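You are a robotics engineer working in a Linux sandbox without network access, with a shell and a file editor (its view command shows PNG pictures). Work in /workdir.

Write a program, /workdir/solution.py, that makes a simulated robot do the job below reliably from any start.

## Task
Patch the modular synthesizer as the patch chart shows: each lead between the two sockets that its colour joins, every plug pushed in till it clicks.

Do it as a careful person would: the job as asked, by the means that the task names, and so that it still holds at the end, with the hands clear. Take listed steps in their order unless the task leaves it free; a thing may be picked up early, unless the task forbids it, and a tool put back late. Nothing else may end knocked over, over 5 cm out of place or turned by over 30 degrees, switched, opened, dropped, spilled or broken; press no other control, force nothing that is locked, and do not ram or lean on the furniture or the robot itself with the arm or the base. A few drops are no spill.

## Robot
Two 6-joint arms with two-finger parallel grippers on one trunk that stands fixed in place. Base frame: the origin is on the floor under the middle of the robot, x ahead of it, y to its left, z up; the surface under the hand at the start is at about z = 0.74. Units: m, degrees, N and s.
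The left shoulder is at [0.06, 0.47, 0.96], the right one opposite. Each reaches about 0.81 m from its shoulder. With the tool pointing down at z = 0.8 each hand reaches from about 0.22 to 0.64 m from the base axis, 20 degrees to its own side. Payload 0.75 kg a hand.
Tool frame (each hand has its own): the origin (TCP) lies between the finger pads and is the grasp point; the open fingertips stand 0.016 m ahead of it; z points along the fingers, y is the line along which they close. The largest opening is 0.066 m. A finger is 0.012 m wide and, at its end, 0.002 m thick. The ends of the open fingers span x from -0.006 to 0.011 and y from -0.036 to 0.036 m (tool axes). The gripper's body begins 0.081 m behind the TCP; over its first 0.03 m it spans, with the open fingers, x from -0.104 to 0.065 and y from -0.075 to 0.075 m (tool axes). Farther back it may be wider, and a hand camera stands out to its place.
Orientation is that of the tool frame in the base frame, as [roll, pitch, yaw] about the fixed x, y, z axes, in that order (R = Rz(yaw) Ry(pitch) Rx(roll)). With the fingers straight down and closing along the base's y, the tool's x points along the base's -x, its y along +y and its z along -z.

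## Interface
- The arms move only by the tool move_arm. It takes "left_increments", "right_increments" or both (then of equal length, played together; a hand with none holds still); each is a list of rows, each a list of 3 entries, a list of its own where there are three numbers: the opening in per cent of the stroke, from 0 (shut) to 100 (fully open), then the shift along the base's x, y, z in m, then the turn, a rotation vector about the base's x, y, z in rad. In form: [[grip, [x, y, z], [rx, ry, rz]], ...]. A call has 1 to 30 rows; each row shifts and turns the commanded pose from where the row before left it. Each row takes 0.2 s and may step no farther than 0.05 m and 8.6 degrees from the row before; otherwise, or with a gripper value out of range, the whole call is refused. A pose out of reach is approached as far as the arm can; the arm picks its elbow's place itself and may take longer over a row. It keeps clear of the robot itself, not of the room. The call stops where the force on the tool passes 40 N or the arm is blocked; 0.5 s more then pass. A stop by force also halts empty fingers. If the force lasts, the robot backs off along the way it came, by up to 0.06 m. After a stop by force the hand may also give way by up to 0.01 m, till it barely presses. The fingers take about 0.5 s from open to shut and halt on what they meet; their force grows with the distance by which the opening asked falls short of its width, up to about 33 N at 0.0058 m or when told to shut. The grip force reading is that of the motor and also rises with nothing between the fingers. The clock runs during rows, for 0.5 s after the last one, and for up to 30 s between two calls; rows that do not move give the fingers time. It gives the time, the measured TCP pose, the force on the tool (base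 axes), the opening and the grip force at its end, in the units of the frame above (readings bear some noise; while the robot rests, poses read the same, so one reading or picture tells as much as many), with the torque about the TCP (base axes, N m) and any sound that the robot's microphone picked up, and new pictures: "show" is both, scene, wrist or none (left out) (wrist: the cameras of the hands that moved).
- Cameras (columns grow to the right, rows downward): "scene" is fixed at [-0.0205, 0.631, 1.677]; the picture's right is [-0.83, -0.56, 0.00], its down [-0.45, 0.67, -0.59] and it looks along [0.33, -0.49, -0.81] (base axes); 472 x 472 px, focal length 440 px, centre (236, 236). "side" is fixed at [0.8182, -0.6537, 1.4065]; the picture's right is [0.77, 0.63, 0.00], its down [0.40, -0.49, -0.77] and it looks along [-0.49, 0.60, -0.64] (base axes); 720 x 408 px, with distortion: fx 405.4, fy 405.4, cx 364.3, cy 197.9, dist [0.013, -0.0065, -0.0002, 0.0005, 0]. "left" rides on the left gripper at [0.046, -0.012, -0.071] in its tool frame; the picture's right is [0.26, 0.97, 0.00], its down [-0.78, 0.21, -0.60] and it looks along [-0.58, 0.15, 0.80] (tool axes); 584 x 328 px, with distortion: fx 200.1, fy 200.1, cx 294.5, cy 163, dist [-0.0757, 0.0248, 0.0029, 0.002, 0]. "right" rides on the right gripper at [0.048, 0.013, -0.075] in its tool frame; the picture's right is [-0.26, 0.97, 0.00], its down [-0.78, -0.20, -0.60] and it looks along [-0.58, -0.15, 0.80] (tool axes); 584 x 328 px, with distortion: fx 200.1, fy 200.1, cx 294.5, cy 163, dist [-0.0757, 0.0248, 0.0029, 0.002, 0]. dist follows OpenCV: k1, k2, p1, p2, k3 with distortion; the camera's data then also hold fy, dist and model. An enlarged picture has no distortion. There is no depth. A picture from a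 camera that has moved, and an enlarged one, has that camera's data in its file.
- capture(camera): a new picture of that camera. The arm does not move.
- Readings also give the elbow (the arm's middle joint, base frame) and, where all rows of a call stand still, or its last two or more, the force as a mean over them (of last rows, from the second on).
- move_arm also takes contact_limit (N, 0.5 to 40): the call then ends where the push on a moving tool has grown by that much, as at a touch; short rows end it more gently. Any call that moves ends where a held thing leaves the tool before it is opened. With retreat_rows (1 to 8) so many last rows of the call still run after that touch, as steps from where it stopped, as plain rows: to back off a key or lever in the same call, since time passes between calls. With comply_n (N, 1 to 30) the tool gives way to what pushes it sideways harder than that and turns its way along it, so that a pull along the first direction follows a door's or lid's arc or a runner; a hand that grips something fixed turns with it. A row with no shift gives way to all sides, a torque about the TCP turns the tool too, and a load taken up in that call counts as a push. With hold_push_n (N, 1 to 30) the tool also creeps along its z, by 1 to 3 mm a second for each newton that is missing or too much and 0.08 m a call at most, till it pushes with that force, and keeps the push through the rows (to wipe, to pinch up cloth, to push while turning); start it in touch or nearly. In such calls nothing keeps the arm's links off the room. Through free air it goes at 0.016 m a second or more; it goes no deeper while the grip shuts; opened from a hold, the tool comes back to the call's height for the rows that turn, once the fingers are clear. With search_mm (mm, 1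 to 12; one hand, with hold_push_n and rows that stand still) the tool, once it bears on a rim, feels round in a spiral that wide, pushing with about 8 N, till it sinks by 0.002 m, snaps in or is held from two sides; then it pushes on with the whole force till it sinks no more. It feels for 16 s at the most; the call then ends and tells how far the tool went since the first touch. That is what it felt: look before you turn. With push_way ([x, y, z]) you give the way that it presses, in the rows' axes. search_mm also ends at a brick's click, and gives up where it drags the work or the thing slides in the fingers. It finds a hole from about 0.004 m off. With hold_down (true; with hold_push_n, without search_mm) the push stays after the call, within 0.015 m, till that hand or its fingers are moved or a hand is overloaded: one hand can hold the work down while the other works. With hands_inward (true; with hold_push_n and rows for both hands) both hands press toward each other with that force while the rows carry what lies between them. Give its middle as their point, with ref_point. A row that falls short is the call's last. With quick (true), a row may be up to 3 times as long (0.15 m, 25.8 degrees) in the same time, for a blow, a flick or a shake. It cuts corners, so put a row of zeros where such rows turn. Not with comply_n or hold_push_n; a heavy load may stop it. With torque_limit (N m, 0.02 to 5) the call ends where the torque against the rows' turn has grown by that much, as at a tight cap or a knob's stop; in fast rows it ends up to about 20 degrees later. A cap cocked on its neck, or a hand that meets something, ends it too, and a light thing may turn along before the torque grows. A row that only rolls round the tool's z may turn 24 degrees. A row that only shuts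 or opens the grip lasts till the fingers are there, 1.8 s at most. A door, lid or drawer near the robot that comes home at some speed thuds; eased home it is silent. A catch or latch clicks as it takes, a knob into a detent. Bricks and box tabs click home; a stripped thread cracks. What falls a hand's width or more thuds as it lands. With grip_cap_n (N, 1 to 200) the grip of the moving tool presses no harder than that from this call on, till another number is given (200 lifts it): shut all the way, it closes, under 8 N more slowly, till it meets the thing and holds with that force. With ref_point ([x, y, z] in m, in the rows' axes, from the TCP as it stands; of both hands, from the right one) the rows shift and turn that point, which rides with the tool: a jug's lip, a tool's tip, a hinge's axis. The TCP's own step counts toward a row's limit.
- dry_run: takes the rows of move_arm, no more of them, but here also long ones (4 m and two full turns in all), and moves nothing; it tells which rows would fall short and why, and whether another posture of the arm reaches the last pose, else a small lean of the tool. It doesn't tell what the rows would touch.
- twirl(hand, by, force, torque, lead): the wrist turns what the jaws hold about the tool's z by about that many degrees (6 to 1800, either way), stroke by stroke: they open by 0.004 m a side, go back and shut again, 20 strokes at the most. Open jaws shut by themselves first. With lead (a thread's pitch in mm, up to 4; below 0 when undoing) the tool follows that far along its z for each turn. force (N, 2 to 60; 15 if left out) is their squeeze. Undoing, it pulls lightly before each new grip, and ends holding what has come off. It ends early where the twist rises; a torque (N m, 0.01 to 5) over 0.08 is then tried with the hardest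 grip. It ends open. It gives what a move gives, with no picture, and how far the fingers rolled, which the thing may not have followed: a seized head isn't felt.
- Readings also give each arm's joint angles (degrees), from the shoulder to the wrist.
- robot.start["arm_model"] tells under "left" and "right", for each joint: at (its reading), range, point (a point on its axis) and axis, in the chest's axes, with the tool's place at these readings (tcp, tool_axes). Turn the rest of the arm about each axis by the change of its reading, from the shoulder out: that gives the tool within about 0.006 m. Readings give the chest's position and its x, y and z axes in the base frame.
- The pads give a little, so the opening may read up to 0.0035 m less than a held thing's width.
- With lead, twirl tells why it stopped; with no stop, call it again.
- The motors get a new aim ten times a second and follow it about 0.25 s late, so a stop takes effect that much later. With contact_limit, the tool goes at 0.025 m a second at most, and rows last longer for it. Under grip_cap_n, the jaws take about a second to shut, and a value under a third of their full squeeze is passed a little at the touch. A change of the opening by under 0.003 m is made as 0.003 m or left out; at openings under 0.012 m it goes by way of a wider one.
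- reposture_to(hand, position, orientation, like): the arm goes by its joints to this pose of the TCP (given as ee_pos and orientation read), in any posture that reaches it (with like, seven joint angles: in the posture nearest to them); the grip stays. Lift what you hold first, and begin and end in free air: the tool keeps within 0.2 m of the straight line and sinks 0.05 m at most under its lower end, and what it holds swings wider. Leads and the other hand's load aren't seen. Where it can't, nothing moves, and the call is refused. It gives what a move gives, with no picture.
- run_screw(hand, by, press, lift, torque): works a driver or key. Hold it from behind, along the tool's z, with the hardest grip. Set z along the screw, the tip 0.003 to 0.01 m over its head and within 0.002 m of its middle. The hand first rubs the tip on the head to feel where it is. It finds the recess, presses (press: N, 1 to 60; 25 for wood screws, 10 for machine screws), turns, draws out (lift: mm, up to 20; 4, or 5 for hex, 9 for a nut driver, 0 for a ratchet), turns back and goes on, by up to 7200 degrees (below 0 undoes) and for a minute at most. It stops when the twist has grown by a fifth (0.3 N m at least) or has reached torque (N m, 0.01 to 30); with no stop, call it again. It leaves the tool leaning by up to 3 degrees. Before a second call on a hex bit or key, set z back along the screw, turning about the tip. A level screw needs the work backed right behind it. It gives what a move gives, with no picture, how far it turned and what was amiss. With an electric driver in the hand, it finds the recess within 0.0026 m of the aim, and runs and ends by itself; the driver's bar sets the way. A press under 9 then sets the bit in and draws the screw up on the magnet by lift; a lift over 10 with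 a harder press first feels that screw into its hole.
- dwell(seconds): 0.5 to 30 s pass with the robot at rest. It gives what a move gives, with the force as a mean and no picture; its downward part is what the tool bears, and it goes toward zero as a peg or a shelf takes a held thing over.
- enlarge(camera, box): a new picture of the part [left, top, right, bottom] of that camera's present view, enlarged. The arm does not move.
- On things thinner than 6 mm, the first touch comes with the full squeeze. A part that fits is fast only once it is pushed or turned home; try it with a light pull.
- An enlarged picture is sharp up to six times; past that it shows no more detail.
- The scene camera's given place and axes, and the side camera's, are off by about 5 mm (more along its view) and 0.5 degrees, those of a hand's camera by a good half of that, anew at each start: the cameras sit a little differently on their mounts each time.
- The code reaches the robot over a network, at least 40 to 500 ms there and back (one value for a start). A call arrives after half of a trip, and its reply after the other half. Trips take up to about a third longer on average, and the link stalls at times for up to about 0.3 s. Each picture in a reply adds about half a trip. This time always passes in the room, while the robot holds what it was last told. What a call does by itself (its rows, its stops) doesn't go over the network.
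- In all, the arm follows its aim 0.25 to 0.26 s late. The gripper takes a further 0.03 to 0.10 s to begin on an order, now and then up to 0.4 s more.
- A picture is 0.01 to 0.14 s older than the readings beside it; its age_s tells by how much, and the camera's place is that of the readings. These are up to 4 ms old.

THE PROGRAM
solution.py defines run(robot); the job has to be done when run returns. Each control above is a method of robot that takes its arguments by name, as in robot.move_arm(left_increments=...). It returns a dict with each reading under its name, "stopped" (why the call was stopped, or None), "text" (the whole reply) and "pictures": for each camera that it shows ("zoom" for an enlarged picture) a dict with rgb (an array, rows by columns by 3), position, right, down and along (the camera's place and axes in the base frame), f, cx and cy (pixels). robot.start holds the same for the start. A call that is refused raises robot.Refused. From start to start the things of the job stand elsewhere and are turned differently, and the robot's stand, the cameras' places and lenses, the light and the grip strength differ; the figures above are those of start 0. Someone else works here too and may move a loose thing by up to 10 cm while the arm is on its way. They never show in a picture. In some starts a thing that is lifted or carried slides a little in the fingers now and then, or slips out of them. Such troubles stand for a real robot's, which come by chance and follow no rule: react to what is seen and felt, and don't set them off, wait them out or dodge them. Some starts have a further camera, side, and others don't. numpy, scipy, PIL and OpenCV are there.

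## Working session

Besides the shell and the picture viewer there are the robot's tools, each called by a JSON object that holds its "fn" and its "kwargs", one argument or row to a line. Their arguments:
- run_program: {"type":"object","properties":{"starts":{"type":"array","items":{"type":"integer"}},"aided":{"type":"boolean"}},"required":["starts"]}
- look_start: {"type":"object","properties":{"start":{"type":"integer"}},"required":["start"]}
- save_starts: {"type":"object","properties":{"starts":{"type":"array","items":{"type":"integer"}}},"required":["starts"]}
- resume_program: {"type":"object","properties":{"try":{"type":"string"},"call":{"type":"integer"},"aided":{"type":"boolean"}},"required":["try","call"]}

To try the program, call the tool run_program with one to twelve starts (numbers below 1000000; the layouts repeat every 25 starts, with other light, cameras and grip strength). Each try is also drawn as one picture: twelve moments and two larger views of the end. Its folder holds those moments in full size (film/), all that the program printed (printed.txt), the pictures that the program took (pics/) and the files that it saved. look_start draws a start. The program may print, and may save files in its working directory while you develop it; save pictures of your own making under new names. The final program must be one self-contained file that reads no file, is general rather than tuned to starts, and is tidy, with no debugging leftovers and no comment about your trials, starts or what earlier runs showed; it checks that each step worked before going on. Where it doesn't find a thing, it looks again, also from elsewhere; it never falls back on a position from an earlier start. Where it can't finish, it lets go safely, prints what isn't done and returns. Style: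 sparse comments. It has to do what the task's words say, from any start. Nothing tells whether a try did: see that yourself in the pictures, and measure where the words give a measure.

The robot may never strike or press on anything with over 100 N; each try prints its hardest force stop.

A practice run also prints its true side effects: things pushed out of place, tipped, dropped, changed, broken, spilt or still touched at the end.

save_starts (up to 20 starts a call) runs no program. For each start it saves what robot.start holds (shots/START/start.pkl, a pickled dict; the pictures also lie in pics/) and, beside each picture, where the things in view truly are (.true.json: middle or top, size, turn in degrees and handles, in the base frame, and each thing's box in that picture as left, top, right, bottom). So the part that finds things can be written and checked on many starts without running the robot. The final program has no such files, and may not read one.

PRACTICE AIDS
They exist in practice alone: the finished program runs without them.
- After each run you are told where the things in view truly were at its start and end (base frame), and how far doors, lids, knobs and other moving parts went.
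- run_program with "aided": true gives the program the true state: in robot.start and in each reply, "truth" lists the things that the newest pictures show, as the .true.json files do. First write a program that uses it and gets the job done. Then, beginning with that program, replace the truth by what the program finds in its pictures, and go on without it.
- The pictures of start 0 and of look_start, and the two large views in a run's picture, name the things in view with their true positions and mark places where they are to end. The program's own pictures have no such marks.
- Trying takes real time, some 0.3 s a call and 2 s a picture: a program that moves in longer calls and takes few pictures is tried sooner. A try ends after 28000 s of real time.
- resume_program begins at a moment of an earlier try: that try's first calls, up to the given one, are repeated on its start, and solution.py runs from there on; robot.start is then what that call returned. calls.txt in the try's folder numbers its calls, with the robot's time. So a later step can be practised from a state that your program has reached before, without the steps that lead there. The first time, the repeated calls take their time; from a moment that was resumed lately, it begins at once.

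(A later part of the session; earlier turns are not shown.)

View /workdir/view/m1.png

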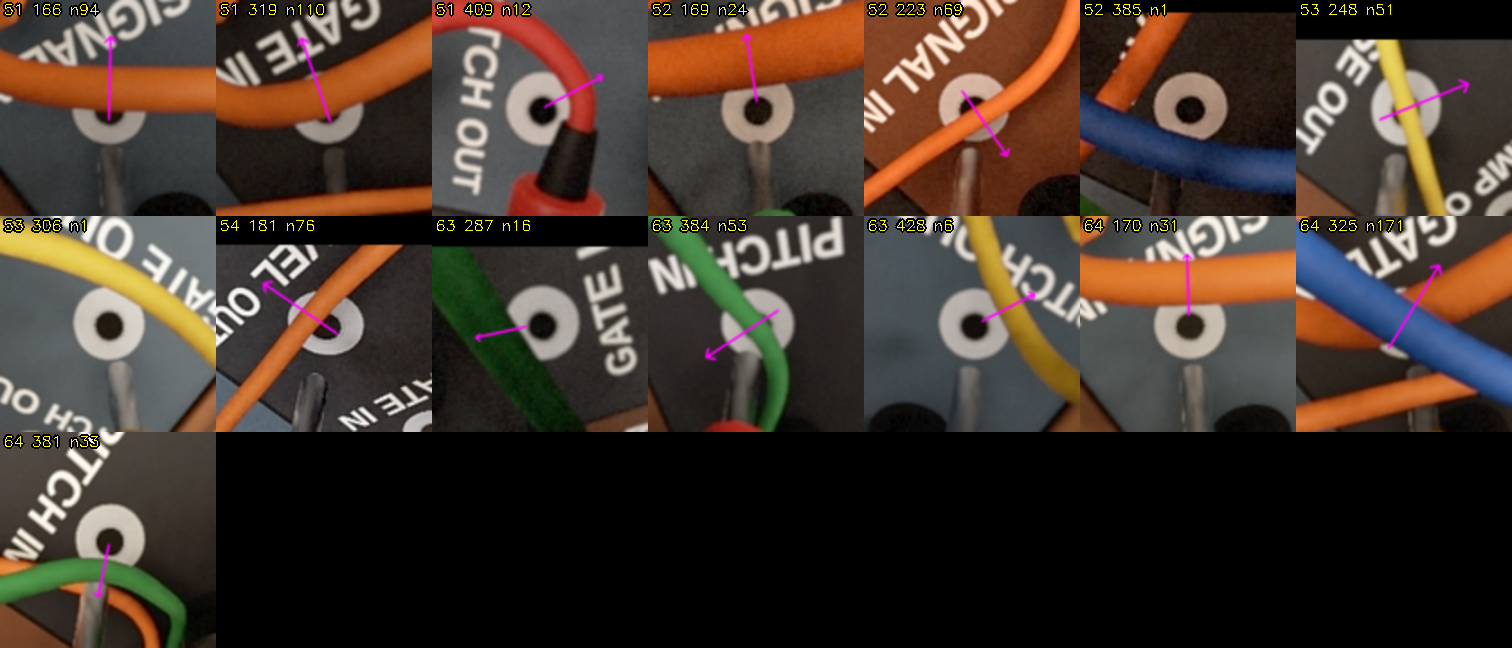

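```bash
cd /workdir; wc -l src/*; cat src/a_base.py src/b_arm.py
```

```text
  197 src/a_base.py
  127 src/b_arm.py
  205 src/c_panel.py
  183 src/d_plug.py
  318 src/e_rig.py
  637 src/f_job.py
 1667 total
"""Patch the modular synthesizer as its chart shows.

Both arms are first calibrated against the socket rings. A plug is then picked up by its pin, passed
to the other hand, which takes the barrel from behind, and pushed into its socket till it clicks.
"""
import cv2
import numpy as np
from scipy import ndimage
from scipy.optimize import least_squares
from scipy.spatial.transform import Rotation

X, Y, Z = np.eye(3)
DEG = np.pi / 180
random = np.random.default_rng(0)


class Failed(Exception):
    pass


class Unreachable(Failed):
    pass


class Stopped(Failed):
    pass


class GiveUp(Exception):
    pass


# ---------------------------------------------------------------- geometry (poses are 4 x 4, batched)

def norm(v):
    return np.linalg.norm(v, axis=-1)


def unit(v):
    return v / np.maximum(norm(v), 1e-12)[..., None]


def dot(a, b):
    return (a * b).sum(-1)


def over(x):
    return np.maximum(x, 0)


def vec(*parts):
    return np.stack(np.broadcast_arrays(*parts), -1).astype(float)


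def pose(position=(0, 0, 0), axes=np.eye(3)):
    position = np.asarray(position, float)
    out = np.zeros(np.broadcast_shapes(position.shape[:-1], axes.shape[:-2]) + (4, 4))
    out[..., :3, :3], out[..., :3, 3], out[..., 3, 3] = axes, position, 1
    return out


def spin(angle, i, j):
    out = pose(np.zeros(np.shape(angle) + (3,)))
    out[..., i, i] = out[..., j, j] = np.cos(angle)
    out[..., j, i], out[..., i, j] = np.sin(angle), -np.sin(angle)
    return out


def rx(angle):
    return spin(angle, 1, 2)


def ry(angle):
    return spin(angle, 2, 0)


def rz(angle):
    return spin(angle, 0, 1)


def place(frame):
    return frame[..., :3, 3]


def axis(frame, i=2):
    return frame[..., :3, i]


def inv(frame):
    axes = np.swapaxes(frame[..., :3, :3], -1, -2)
    return pose(-(axes @ frame[..., :3, 3:])[..., 0], axes)


def apply(frame, points):
    return np.asarray(points) @ np.swapaxes(frame[..., :3, :3], -1, -2) + frame[..., None, :3, 3]


def nudge(six):
    return pose(six[..., :3], Rotation.from_rotvec(six[..., 3:]).as_matrix())


def between(a, b):
    step = inv(a) @ b
    return np.concatenate([place(step), Rotation.from_matrix(step[..., :3, :3]).as_rotvec()], -1)


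def turn_between(a, b):
    return Rotation.from_matrix(b[..., :3, :3] @ np.swapaxes(a[..., :3, :3], -1, -2)).as_rotvec()


def facing(position, direction):
    """A pose with z along the direction and y level."""
    return (pose(position) @ rz(np.arctan2(direction[..., 1], direction[..., 0]))
            @ ry(np.arctan2(norm(direction[..., :2]), direction[..., 2])))


def box_distance(points, low, high):
    out = np.maximum(low - points, points - high)
    return norm(over(out)) + np.minimum(out.max(-1), 0)


def rod_distance(points, a, b):
    share = np.clip((points - a) @ (b - a) / dot(b - a, b - a), 0, 1)
    return norm(points - a - share[..., None] * (b - a))


def minimise(cost, middle, spread, rounds=14, size=300, first=1500):
    """Evolutionary search; cost takes a batch of parameter rows."""
    middle, spread = np.array(middle, float), np.array(spread, float)
    pool = np.vstack([middle, middle + spread * random.uniform(-1, 1, (first, len(middle)))])
    costs = cost(pool)
    for turn in range(rounds):
        keep = np.argsort(costs)[:max(size // (3 + turn), 12)]
        pool, costs = pool[keep], costs[keep]
        a, b, c = pool[random.integers(len(pool), size=(3, size))]
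        young = a + (b - c) * random.uniform(0, 1, (size, 1))
        young += spread * random.normal(size=young.shape) * 0.12 * 0.7 ** turn
        pool, costs = np.vstack([pool, young]), np.concatenate([costs, cost(young)])
    return pool[costs.argmin()], costs.min()


# ---------------------------------------------------------------- pictures

def camera_pose(picture):
    axes = np.stack([picture['right'], picture['down'], picture['along']], 1)
    return pose(picture['position'], Rotation.from_matrix(axes).as_matrix())


def sample(image, pixels):
    flat = np.nan_to_num(pixels, nan=-9).clip(-9, 9999).astype(np.float32).reshape(-1, pixels.shape[-2], 2)
    parts = [cv2.remap(image, part, None, cv2.INTER_LINEAR) for part in np.array_split(flat, len(flat) // 30000 + 1)]
    return np.concatenate(parts).reshape(pixels.shape[:-1] + image.shape[2:])


def blur(image, sigma):
    return cv2.GaussianBlur(image.astype(np.float32), (0, 0), sigma)


def chroma(rgb):
    """log(red / green) + i log(green / blue), with the camera's tone curve taken out."""
    rgb = rgb.astype(np.float32)
    return np.log((rgb + 4) / (315 - rgb)) @ np.complex64([1, 1j - 1, -1j])


class View:
    def __init__(self, picture, frame, cast=0):
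        self.rgb, self.pose, self.cast = np.asarray(picture['rgb']), frame, cast
        self.f = np.array([picture['f'], picture.get('fy', picture['f'])], float)
        self.centre = np.array([picture['cx'], picture['cy']], float)
        self.dist = np.array(picture.get('dist', np.zeros(5)), float)
        self.size = np.array(self.rgb.shape[1::-1])

    def project(self, points, frame=None):
        frame = self.pose if frame is None else frame
        local = (points - place(frame)) @ frame[:3, :3]
        flat = local[..., :2] / np.where(local[..., 2:] > 0.005, local[..., 2:], np.nan)
        if self.dist.any():
            k1, k2, p1, p2, k3 = self.dist
            x, y = flat[..., 0], flat[..., 1]
            r = x * x + y * y
            gain = 1 + r * (k1 + r * (k2 + r * k3)) + 2 * (p1 * y + p2 * x)
            flat = flat * gain[..., None] + r[..., None] * [p2, p1]
        return flat * self.f + self.centre

    def rays(self, pixels):
        flat = (np.reshape(pixels, (-1, 1, 2)) - self.centre) / self.f
        flat = cv2.undistortPointsIter(flat, np.eye(3), self.dist, None, None, (cv2.TERM_CRITERIA_COUNT, 25, 0))
        return unit(np.c_[flat[:, 0], np.ones(len(flat))] @ self.pose[:3, :3].T)

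    def shows(self, points, border=0):
        pixels = self.project(points)
        return ((pixels >= border) & (pixels <= self.size - 1 - border)).all(-1)

    def rectify(self, plane, half, step):
        """The picture laid on the x-y plane of a pose; returns it with each pixel's place in that plane."""
        grid = vec(*np.meshgrid(*(np.arange(-h, h, step) for h in half), indexing='ij'), 0)
        return sample(self.rgb, self.project(apply(plane, grid))), grid


# ---------------------------------------------------------------- the arms

UPPER_ARM, FOREARM, HAND = 0.3059, 0.3, 0.2
STROKE = 0.066
JOINT_LOW = np.array([-120, -60, 22, -150, 16, -166]) * DEG
JOINT_HIGH = np.array([120, 78, 155, 150, 118, 166]) * DEG
JOINT_STOPS = np.array([[-170, -90, 5, -172, 3, -172], [170, 80.5, 164, 172, 124.5, 172]]) * DEG
PLAY = np.array([0.17, 0.62, 0.43, 0.25, 0.1, 0.22]) * DEG
STIFFNESS = np.array([43, 235, 250, 40, 90, 20])

# Balls (x, y, z, radius) that cover the hand; a finger's y counts from its pad.
FINGER_BALLS = np.array([
    [0, 1, 13.5, 2], [7.5, 1, 14, 2], [3.5, 2, 9, 3], [-1, 3, 3, 4], [7, 3, 3, 4], [-3, 5, -5, 5], [7.5, 5.5, -5, 5.5],
    [-5, 7, -15, 6], [8, 9, -15, 7], [-8, 11, -30, 10], [12, 13, -30, 11], [-16, 14, -52, 14], [14, 16, -50, 15],
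    [0, 15, -73, 22]]) / 1000
BODY_BALLS = np.array([
    [0, -56, -94, 27], [0, -20, -94, 27], [0, 20, -94, 27], [0, 56, -94, 27], [-87, 0, -125, 36], [-45, 0, -125, 26],
    [0, 0, -130, 40], [0, 0, -168, 40], [0, 0, -205, 45]]) / 1000
CAMERA_BALL = np.array([53, 13, -87, 14]) / 1000
# The outline of a fingertip as the hand camera sees it.
FINGER_OUTLINE = np.array([[-15, 3.63, -25], [-1.2, -0.17, 15], [8.87, 0.09, 15.6], [14.6, 14.8, -15]]) / 1000


def sag(joints):
    """How far gravity pulls the joints off their command."""
    fore = joints[..., 1] + joints[..., 2]
    lever = np.sin(fore) + 0.3 * (np.sin(fore) * np.cos(joints[..., 4])
                                  + np.cos(fore) * np.cos(joints[..., 3]) * np.sin(joints[..., 4]))
    return vec(0, 0.62 * (1.6 * np.sin(joints[..., 1]) + lever), 0.48 * lever, 0, 0, 0) * DEG


class Arm:
    def __init__(self, start, side):
        self.side, self.sign = side, 1 if side == 'left' else -1
        self.shoulder = np.add(start['chest position'], start['arm_model'][side]['point'][1])
        self.offset = np.zeros(6)
        self.read(start)
        self.mount = self.given_mount = inv(self.tool) @ camera_pose(start['pictures'][side])
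        self.lens = View(start['pictures'][side], self.mount)
        self.command = self.reading - sag(self.joints)
        self.grip, self.cast, self.adrift = STROKE, 0, False
        # The held plug's pose in the tool's frame, and whether the last look failed to confirm it.
        self.hold, self.unsure = None, False

    def read(self, reply):
        axes = Rotation.from_euler('xyz', reply[self.side + '_orientation'], degrees=True).as_matrix()
        self.reading = self.solve(pose(reply[self.side + '_ee_pos'], axes))
        self.opening, self.angles = reply[self.side + '_opening'], reply[self.side + '_joint angles']
        self.wrench = np.r_[reply.get(self.side + '_mean force', reply[self.side + '_force']), reply[self.side + '_torque']]

    @property
    def joints(self):
        return self.reading + self.offset

    @property
    def tool(self):
        return self.forward(self.joints)

    def chain(self, joints):
        q = np.moveaxis(joints, -1, 0)
        elbow = pose(self.shoulder) @ rz(q[0]) @ ry(q[1]) @ pose(UPPER_ARM * Z)
        wrist = elbow @ ry(q[2]) @ pose(FOREARM * Z)
        return elbow, wrist, wrist @ rz(q[3]) @ ry(q[4]) @ rz(q[5]) @ pose(HAND * Z)

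    def forward(self, joints):
        return self.chain(joints)[2]

    def solve(self, tool):
        wrist = place(tool) - HAND * axis(tool) - self.shoulder
        waist = np.arctan2(wrist[..., 1], wrist[..., 0])
        bend = (dot(wrist, wrist) - UPPER_ARM ** 2 - FOREARM ** 2) / (2 * UPPER_ARM * FOREARM)
        elbow = np.arccos(np.clip(bend, -1, 1))
        lift = (np.arctan2(norm(wrist[..., :2]), wrist[..., 2])
                - np.arctan2(FOREARM * np.sin(elbow), UPPER_ARM + FOREARM * np.cos(elbow)))
        w = ry(-lift - elbow) @ rz(-waist) @ tool
        # Out of reach shows as a negative elbow angle.
        return vec(waist, lift, elbow - over(bend - 1), np.arctan2(w[..., 1, 2], w[..., 0, 2]),
                   np.arccos(np.clip(w[..., 2, 2], -1, 1)), np.arctan2(w[..., 2, 1], -w[..., 2, 0]))

    def strain(self, joints):
        """Zero inside the joints' working range."""
        reading = joints - self.offset
        return (over(JOINT_LOW - reading) + over(reading - JOINT_HIGH)).sum(-1)

    def awkward(self, joints):
        """Soft cost of a posture: near a joint's limit or a singularity."""
        q = joints - self.offset
        return (30 * self.strain(joints) + 3 * over(35 * DEG - q[..., 4]) ** 2 + 3 * over(35 * DEG - q[..., 2]) ** 2
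                + 0.1 * q[..., 3] ** 2 + 0.02 * q[..., 5] ** 2)

    def balls(self, joints, opening):
        elbow, wrist, tool = self.chain(joints)
        finger = FINGER_BALLS + [0, opening / 2, 0, 0]
        hand = np.vstack([finger, finger * [1, -1, 1, 1], CAMERA_BALL * [1, -self.sign, 1, 1], BODY_BALLS])
        links = [apply(end, np.outer([0, -0.06, -0.12, -0.18, -0.24], Z)) for end in (wrist, elbow)]
        return np.concatenate([apply(tool, hand[:, :3])] + links, -2), np.r_[hand[:, 3], np.full(10, 0.045)]

    def yielding(self, joints, wrench):
        """How far the command must lie beyond the joints for the tool to exert a force and torque."""
        tool, moved = self.forward(joints), self.forward(joints + 1e-5 * np.eye(6))
        return wrench @ np.c_[place(moved) - place(tool), turn_between(tool, moved)].T / 1e-5 / STIFFNESS

    def commands(self, path, speed):
        """One command a row for a path of true joint angles, allowing for sag and for the play in the joints."""
        readings = np.vstack([self.reading, path - self.offset])
        lead = self.command - self.reading + sag(self.joints)
        slack = np.clip(lead, -PLAY, PLAY)
        rest = np.clip(lead - slack, -0.3 * PLAY, 0.3 * PLAY)
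        commands = [self.command]
        for before, now in zip(readings, readings[1:]):
            way = np.clip((now - before) / (0.03 * DEG), -1, 1)
            slack = np.where(way * slack > 0.7 * PLAY * abs(way), slack,
                             slack + abs(way) * (0.8 * PLAY * np.sign(way) - slack))
            commands.append(now - sag(now + self.offset) + slack + rest)
        commands = np.array(commands)
        poses = self.forward(commands)
        steps = between(poses[:-1], poses[1:])
        clock = np.r_[0, np.cumsum(np.maximum(norm(steps[:, :3]) / (0.2 * speed), norm(steps[:, 3:]) / 0.125))]
        ticks = np.linspace(0, clock[-1], int(clock[-1] * 1.1) + 2)[1:]
        return vec(*(np.interp(np.r_[ticks, clock[-1]], clock, joint) for joint in commands.T))

    def rows(self, commands):
        poses = self.forward(np.vstack([self.command, commands]))
        return [[float(100 * self.grip / STROKE), shift.tolist(), turn.tolist()]
                for shift, turn in zip(np.diff(place(poses), axis=0), turn_between(poses[:-1], poses[1:]))]
```

```bash
cd /workdir; cat src/e_rig.py
```

```text
# ---------------------------------------------------------------- moving and looking

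STAND_FRONT, STAND_TOP = 0.19, 0.835
LOOP = np.array([0.12, 0.12, 0.105])


class Rig:
    """The two arms and what they have to keep clear of."""

    def __init__(self, robot):
        self.robot = robot
        self.left, self.right = self.arms = [Arm(robot.start, side) for side in ('left', 'right')]
        self.panel = pose([0.48, 0, 0.8])
        self.chart = None
        self.seated = {}
        self.colour = None
        self.clicks, self.time = 0, 0

    @property
    def table(self):
        return place(self.panel)[2] - PANEL_HEIGHT

    def other(self, arm):
        return self.right if arm is self.left else self.left

    def call(self, name, **arguments):
        try:
            reply = getattr(self.robot, name)(**arguments)
        except self.robot.Refused as refusal:
            raise Failed('%s was refused: %s' % (name, refusal))
        self.clicks += any('snap' in line or 'click' in line for line in reply['text'].split('\n') if line.startswith('heard'))
        if 'left_ee_pos' in reply:
            self.time = reply['time']
            for arm in self.arms:
                arm.read(reply)
        return reply

    def room(self, points, without=None):
        """Distance from points to the table, the synthesizer with its knobs and plugs, the chart and the robot's stand."""
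        local = (points - place(self.panel)) @ self.panel[:3, :3]
        gap = np.minimum(points[..., 2] - self.table, box_distance(local, CASE_LOW, CASE_HIGH))
        posts = [(knob, 0.011, 0.017) for knob in KNOBS]
        posts += [(SOCKETS[key], BARREL_RADIUS, 0.052) for key in self.seated if key != without]
        near = gap < 0.11
        close, least = local[near], gap[near]
        for foot, radius, height in posts:
            aside = np.hypot(close[:, 0] - foot[0], close[:, 1] - foot[1]) - radius
            above = close[:, 2] - height
            least = np.minimum(least, np.hypot(over(aside), over(above)) + np.minimum(np.maximum(aside, above), 0))
        gap[near] = least
        stand = np.hypot(over(points[..., 0] - STAND_FRONT), over(points[..., 2] - STAND_TOP))
        return np.minimum.reduce([gap, stand, self.chart_distance(points)])

    def chart_distance(self, points):
        sheet = pose([0.55, 0, self.table]) @ ry(-CHART_LEAN) if self.chart is None else self.chart
        local = (points - place(sheet)) @ sheet[:3, :3]
        return box_distance(local, np.array([-0.2, -CHART_HALF_WIDTH, -0.25]), np.array([CHART_HEIGHT, CHART_HALF_WIDTH, 0.003]))

    def body(self, arm, joints, opening=None, hold=None):
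        points, radii = arm.balls(joints, arm.opening if opening is None else opening)
        radii = radii + np.minimum(0.3 * radii, 0.006)
        if hold is not None:
            points = np.concatenate([points, apply(arm.forward(joints) @ hold, PLUG_BALLS[:, :3])], -2)
            radii = np.r_[radii, PLUG_BALLS[:, 3]]
        return points, radii

    def clearance(self, body, against=None, without=None):
        points, radii = body
        gap = (self.room(points, without) - radii).min(-1)
        return gap if against is None else np.minimum(gap, apart(body, against))

    def headroom(self, body):
        """Distance from a body to the space through which the plugged cables arch."""
        points, radii = body
        sockets = np.array([SOCKETS[key] for key in self.seated] or [-Z])
        local = (points - place(self.panel)) @ self.panel[:3, :3]
        return (box_distance(local, sockets.min(0) - LOOP, sockets.max(0) + LOOP) - radii).min(-1)

    def standing(self, arm):
        return self.body(arm, arm.joints, hold=arm.hold)

    def drive(self, arm, commands, show='none', **options):
        commands = np.clip(commands, *JOINT_STOPS)
        rows = arm.rows(commands)
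        for first in range(0, len(rows), 30):
            reply = self.call('move_arm', show=show if first + 30 >= len(rows) else 'none',
                              **{arm.side + '_increments': rows[first:first + 30]}, **options)
            if reply['stopped'] or 'out of reach' in reply['text']:
                for each in self.arms:
                    each.command, each.adrift = each.reading - sag(each.joints), True
                raise Stopped('the %s arm fell short: %s' % (arm.side, reply['stopped'] or 'out of reach'))
        arm.command = commands[-1]
        return reply

    def resync(self, arm):
        """Sets the commanded pose anew, since a stop leaves it unknown."""
        command, arm.adrift = np.clip(arm.reading - sag(arm.joints), *JOINT_STOPS), False
        tool = arm.forward(command)
        self.call('reposture_to', hand=arm.side, position=place(tool).tolist(), like=list(arm.angles),
                  orientation=Rotation.from_matrix(tool[:3, :3]).as_euler('xyz', degrees=True).tolist())
        note('resync', arm.side, (arm.reading - sag(arm.joints) - command) / DEG) #dev
        arm.command = command

    def follow(self, arm, path, speed=0.2, **options):
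        reply = self.drive(arm, arm.commands(path, speed), **options)
        note('   miss', arm.side, between(arm.forward(path[-1]), arm.tool)[:3] * 1000, (path[-1] - arm.joints) / DEG, arm.wrench[:3]) #dev
        return reply

    def relax(self, arm):
        self.drive(arm, np.linspace(arm.command, arm.reading - sag(arm.joints), 5)[[1, 2, 3, 4, 4]])

    def glide(self, arm, tool, speed=0.08, **options):
        """A straight move of the tool."""
        start = arm.tool
        path = arm.solve(start @ nudge(np.linspace(0, 1, 21)[1:, None] * between(start, tool)))
        if path[:, 2].min() < 8 * DEG or abs(np.diff(np.vstack([arm.joints, path]), axis=0)).max() > 0.5:
            raise Unreachable('a straight move is out of reach')
        return self.follow(arm, path, speed, **options)

    def settle(self, arm, tool, tolerance):
        miss = between(arm.tool, tool)
        if norm(miss[:3]) > tolerance or norm(miss[3:]) > 1.5 * DEG:
            self.glide(arm, tool, 0.05)

    def set_grip(self, arm, opening):
        arm.grip = opening
        self.drive(arm, np.array([arm.command] * 2))

    def other_end(self, arm=None):
        """Where the lead in work is plugged in or held, other than by this arm; None if nowhere."""
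        plugs = [each.tool @ each.hold for each in self.arms if each is not arm and each.hold is not None]
        plugs += [self.seat(key) for key, colour in self.seated.items() if colour == self.colour]
        return boot(plugs[0]) if plugs else None

    def seat(self, key):
        return self.panel @ pose(SOCKETS[key] + BARREL_END * Z) @ ry(np.pi)

    def route(self, arm, goal):
        start, against, tether = arm.joints, self.standing(self.other(arm)), self.other_end(arm)
        opening = max(arm.opening, arm.grip)

        def paths(bends, count):
            t = np.linspace(0, 1, count + 1)[1:, None]
            return (start + t * (goal - start) + 3 * t * (1 - t) ** 2 * bends[..., None, :6]
                    + 3 * t * t * (1 - t) * bends[..., None, 6:])

        def gaps(joints):
            body = self.body(arm, joints, opening, arm.hold)
            return vec(self.clearance(body, against), self.headroom(body))

        ends = np.minimum(gaps(np.array([start, goal])), 0.035)
        share = np.linspace(0, 1, 21)[1:, None]
        span = max(abs(goal - start).max(), 0.02) * 0.08
        wanted = np.minimum(0.035, np.minimum(ends[0] + share * span, ends[1] + (1 - share) * span)) - 0.002
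        allowed = max(arm.strain(start), arm.strain(goal)) + 0.01

        def faults(bends):
            joints = paths(bends, 20)
            out = over(wanted - gaps(joints)).max(-2) @ [1, 0.4] + 0.1 * over(arm.strain(joints) - allowed).max(-1)
            if tether is not None and arm.hold is not None:
                reach = norm(boot(arm.forward(joints) @ arm.hold) - tether)
                out += over(reach - np.maximum(reach[..., [0, -1]].max(-1, keepdims=True), LEASH)).max(-1) * 0.3
            return out

        bends = np.zeros(12)
        if faults(bends) > 0.004:
            bends, _ = minimise(lambda b: 100 * faults(b) + 0.3 * norm(b * np.tile([1, 1, 1, 0.4, 0.4, 0.2], 2)),
                                bends, np.full(12, 0.7), rounds=12, size=50, first=150)
            if gaps(paths(bends, 40))[:, 0].min() < min(ends[:, 0].min(), 0.004) - 0.004:
                raise Unreachable('no free way for the %s arm' % arm.side)
        return paths(bends, 40)

    def travel(self, arm, goal, **options):
        if arm.adrift:
            self.resync(arm)
        return self.follow(arm, self.route(arm, goal), 0.2 if arm.hold is None else 0.15, **options)

    def view(self, arm, reply=None):
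        reply = reply or self.call('capture', camera=arm.side)
        return View(reply['pictures'][arm.side], arm.tool @ arm.mount, arm.cast)

    def zoom(self, arm, points, margin):
        """An enlarged picture from a hand's camera that takes in the points."""
        camera, lens = arm.tool @ arm.mount, arm.lens
        pixels = np.nan_to_num(lens.project(np.reshape(points, (-1, 3)), camera))
        pad = lens.f[0] * margin / norm(np.reshape(points, (-1, 3)) - place(camera)).min()
        half = np.minimum(np.maximum(np.ptp(pixels, axis=0) / 2 + pad, lens.size / 12), lens.size / 2 - 1)
        middle = np.clip((pixels.min(0) + pixels.max(0)) / 2, half, lens.size - 1 - half)
        box = np.r_[middle - half, middle + half].round().astype(int).tolist()
        return View(self.call('enlarge', camera=arm.side, box=box)['pictures']['zoom'], camera, arm.cast)

    def viewpoint(self, arm, point, distance, azimuth=None, tilt=25 * DEG, roll=0.0, aim=-13 * DEG):
        """Joint angles from which the hand's camera sees a point, the tool about as azimuth, tilt and roll say."""
        if azimuth is None:
            azimuth = np.arctan2(*(point - arm.shoulder)[1::-1])
        wish, against = np.array([azimuth, tilt, roll, distance]), self.standing(self.other(arm))

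        def joints(x):
            return arm.solve(pose(point) @ rz(x[..., 0]) @ ry(np.pi - x[..., 1]) @ rz(x[..., 2])
                             @ pose(-place(arm.mount) - x[..., 3:] * vec(np.sin(aim), 0, np.cos(aim))))

        def cost(x):
            q = joints(x)
            body = self.body(arm, q, max(arm.opening, arm.grip), arm.hold)
            return (30 * arm.strain(q) + 300 * over(0.025 - self.clearance(body, against)) + 50 * over(0.02 - self.headroom(body))
                    + (((x - wish) * [1, 1.5, 0.7, 8]) ** 2).sum(-1))

        best, _ = minimise(cost, wish, [1.2, 0.7, 1.5, 0.6 * distance], rounds=8, size=100, first=400)
        if arm.strain(joints(best)) > 0.02:
            raise Unreachable('no view for the %s hand' % arm.side)
        return joints(best)

    def look(self, arm, point, distance, **wish):
        return self.view(arm, self.travel(arm, self.viewpoint(arm, point, distance, **wish), show='wrist'))

    def park(self, arm):
        goal = arm.solve(pose(arm.shoulder + [0.3, -0.04 * arm.sign, 0]) @ ry(np.pi))
        if abs(goal - arm.joints).max() > 0.05:
            self.travel(arm, goal)

    def level(self, view, camera):
        """The panel's pose on the table, from a camera's pose in its frame."""
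        panel = view.pose @ inv(camera)
        ray = place(panel) - place(view.pose)
        middle = place(panel) + ray * (place(self.panel)[2] - place(panel)[2]) / ray[2]
        return pose(middle) @ rz(np.arctan2(panel[1, 0], panel[0, 0]))

    def glimpse(self):
        """A rough place of the panel, from the fixed camera."""
        picture = self.call('capture', camera='scene')['pictures']['scene']
        view = View(picture, camera_pose(picture))
        sighting = sight_panel(view, self.panel)
        if sighting:
            self.panel = self.level(view, sighting[0])

    def panel_moved(self, arm, view):
        """Whether the synthesizer has left its place; if so, it is found again."""
        rings = find_rings(view, self.panel, (0.08, 0.17))
        note('rings', len(rings), (norm(RINGS[:, None] - rings).min(0) < 0.004).sum()) #dev
        if (norm(RINGS[:, None] - rings).min(0) < 0.004).sum() > max(1, len(rings) / 2):
            return False
        for distance in (0.24, 0.3):
            view = self.look(arm, place(self.panel), distance)
            sighting = sight_panel(view, self.panel)
            if sighting:
                panel = self.level(view, sighting[0])
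                if norm(apply(panel, RINGS) - apply(self.panel, RINGS)).max() > 0.004:
                    self.panel = panel
                    return True
                break
        return False

    def read_chart(self):
        point, marks = np.array([0.76, place(self.panel)[1], self.table + 0.1]), {}
        for arm, distance, tilt, aside in ((self.left, 0.5, 45, 0), (self.right, 0.42, 35, 0), (self.left, 0.38, 25, 0.15),
                                           (self.right, 0.45, 45, -0.15), (self.left, 0.33, 30, 0), (self.right, 0.33, 15, 0)):
            arm.grip = 0.012
            view = self.look(arm, point + aside * Y * (self.chart is None), distance, tilt=tilt * DEG, aim=-14 * DEG)
            chart = find_chart(view, self.table)
            if chart is not None:
                self.chart, point = chart, apply(chart, CHART_DOTS[:len(RINGS)]).mean(0)
                marks.update(read_chart(view, chart))
            self.park(arm)
            patch = {colour: [key for key in marks if marks[key] == colour] for colour in COLOURS}
            note('chart', None if chart is None else place(chart), patch) #dev
            if all(len(keys) == 2 for keys in patch.values()):
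                return patch
            marks = {key: colour for key, colour in marks.items() if len(patch[colour]) <= 2}
        raise Failed('the chart could not be read')

    def calibrate(self):
        for arm in self.arms:
            self.park(arm)
        self.glimpse()
        calibration = Calibration(self.arms, self.panel)
        for arm in self.arms:
            for shift in ([0.45, 0.03, -0.06], [0.5, 0.1, -0.08], [0.4, -0.05, -0.04]):
                tool = pose(arm.shoulder + np.multiply(shift, [1, arm.sign, 1])) @ ry(190 * DEG)
                picture = self.travel(arm, arm.solve(tool), show='wrist')['pictures'][arm.side]
                arm.cast = colour_cast(picture['rgb'])
                edges = finger_edges(View(picture, arm.given_mount), arm.opening)
                if edges and len(edges[0]) > 45:
                    calibration.edges.append((arm, *edges))
                    break
            calibration.solve()
            arm.grip, seen = 0.012, 0
            for aside, distance, swing, tilt, roll in SURVEY:
                point = apply(self.panel, [[-0.02, aside * arm.sign, 0]])[0]
                azimuth = np.arctan2(*(point - arm.shoulder)[1::-1]) + swing * DEG * arm.sign
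                view = self.look(arm, point, distance, azimuth=azimuth, tilt=tilt * DEG, roll=roll * DEG * arm.sign)
                sighting = sight_panel(view, self.panel, 6 if seen > 1 else 8)
                if sighting and (seen < 2 or norm(place(self.panel @ sighting[0]) - place(view.pose)) < 0.015):
                    calibration.sightings.append((arm, arm.reading, *sighting))
                    self.panel, seen = calibration.solve(), seen + 1
                if seen == 7:
                    break
            if seen < 4:
                raise Failed('the panel was not found')
            self.park(arm)


# Views of the panel: place along it, distance, and the tool's swing, tilt and roll.
SURVEY = [(0, 0.33, 0, 25, 0), (0, 0.27, 0, 35, 50), (0.04, 0.2, 25, 30, -50), (0.04, 0.22, 0, 25, -130),
          (0, 0.19, 0, 30, 0), (0.05, 0.2, -25, 20, 90), (0, 0.21, -10, 35, 140), (0, 0.38, 0, 30, 20), (0.05, 0.25, 15, 15, 0),
          (0, 0.25, -15, 35, -30), (-0.03, 0.28, 0, 45, 30), (0.03, 0.18, 10, 30, 40)]


def bulk(body):
    """A body without its fingers."""
    return body[0][..., 2 * len(FINGER_BALLS):, :], body[1][2 * len(FINGER_BALLS):]


def apart(body, other):
    (a, a_radii), (b, b_radii) = body, other
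    squares = dot(a, a)[..., :, None] + dot(b, b)[..., None, :] - 2 * a @ np.swapaxes(b, -1, -2)
    return (np.sqrt(over(squares)) - a_radii[:, None] - b_radii).min((-1, -2))
```

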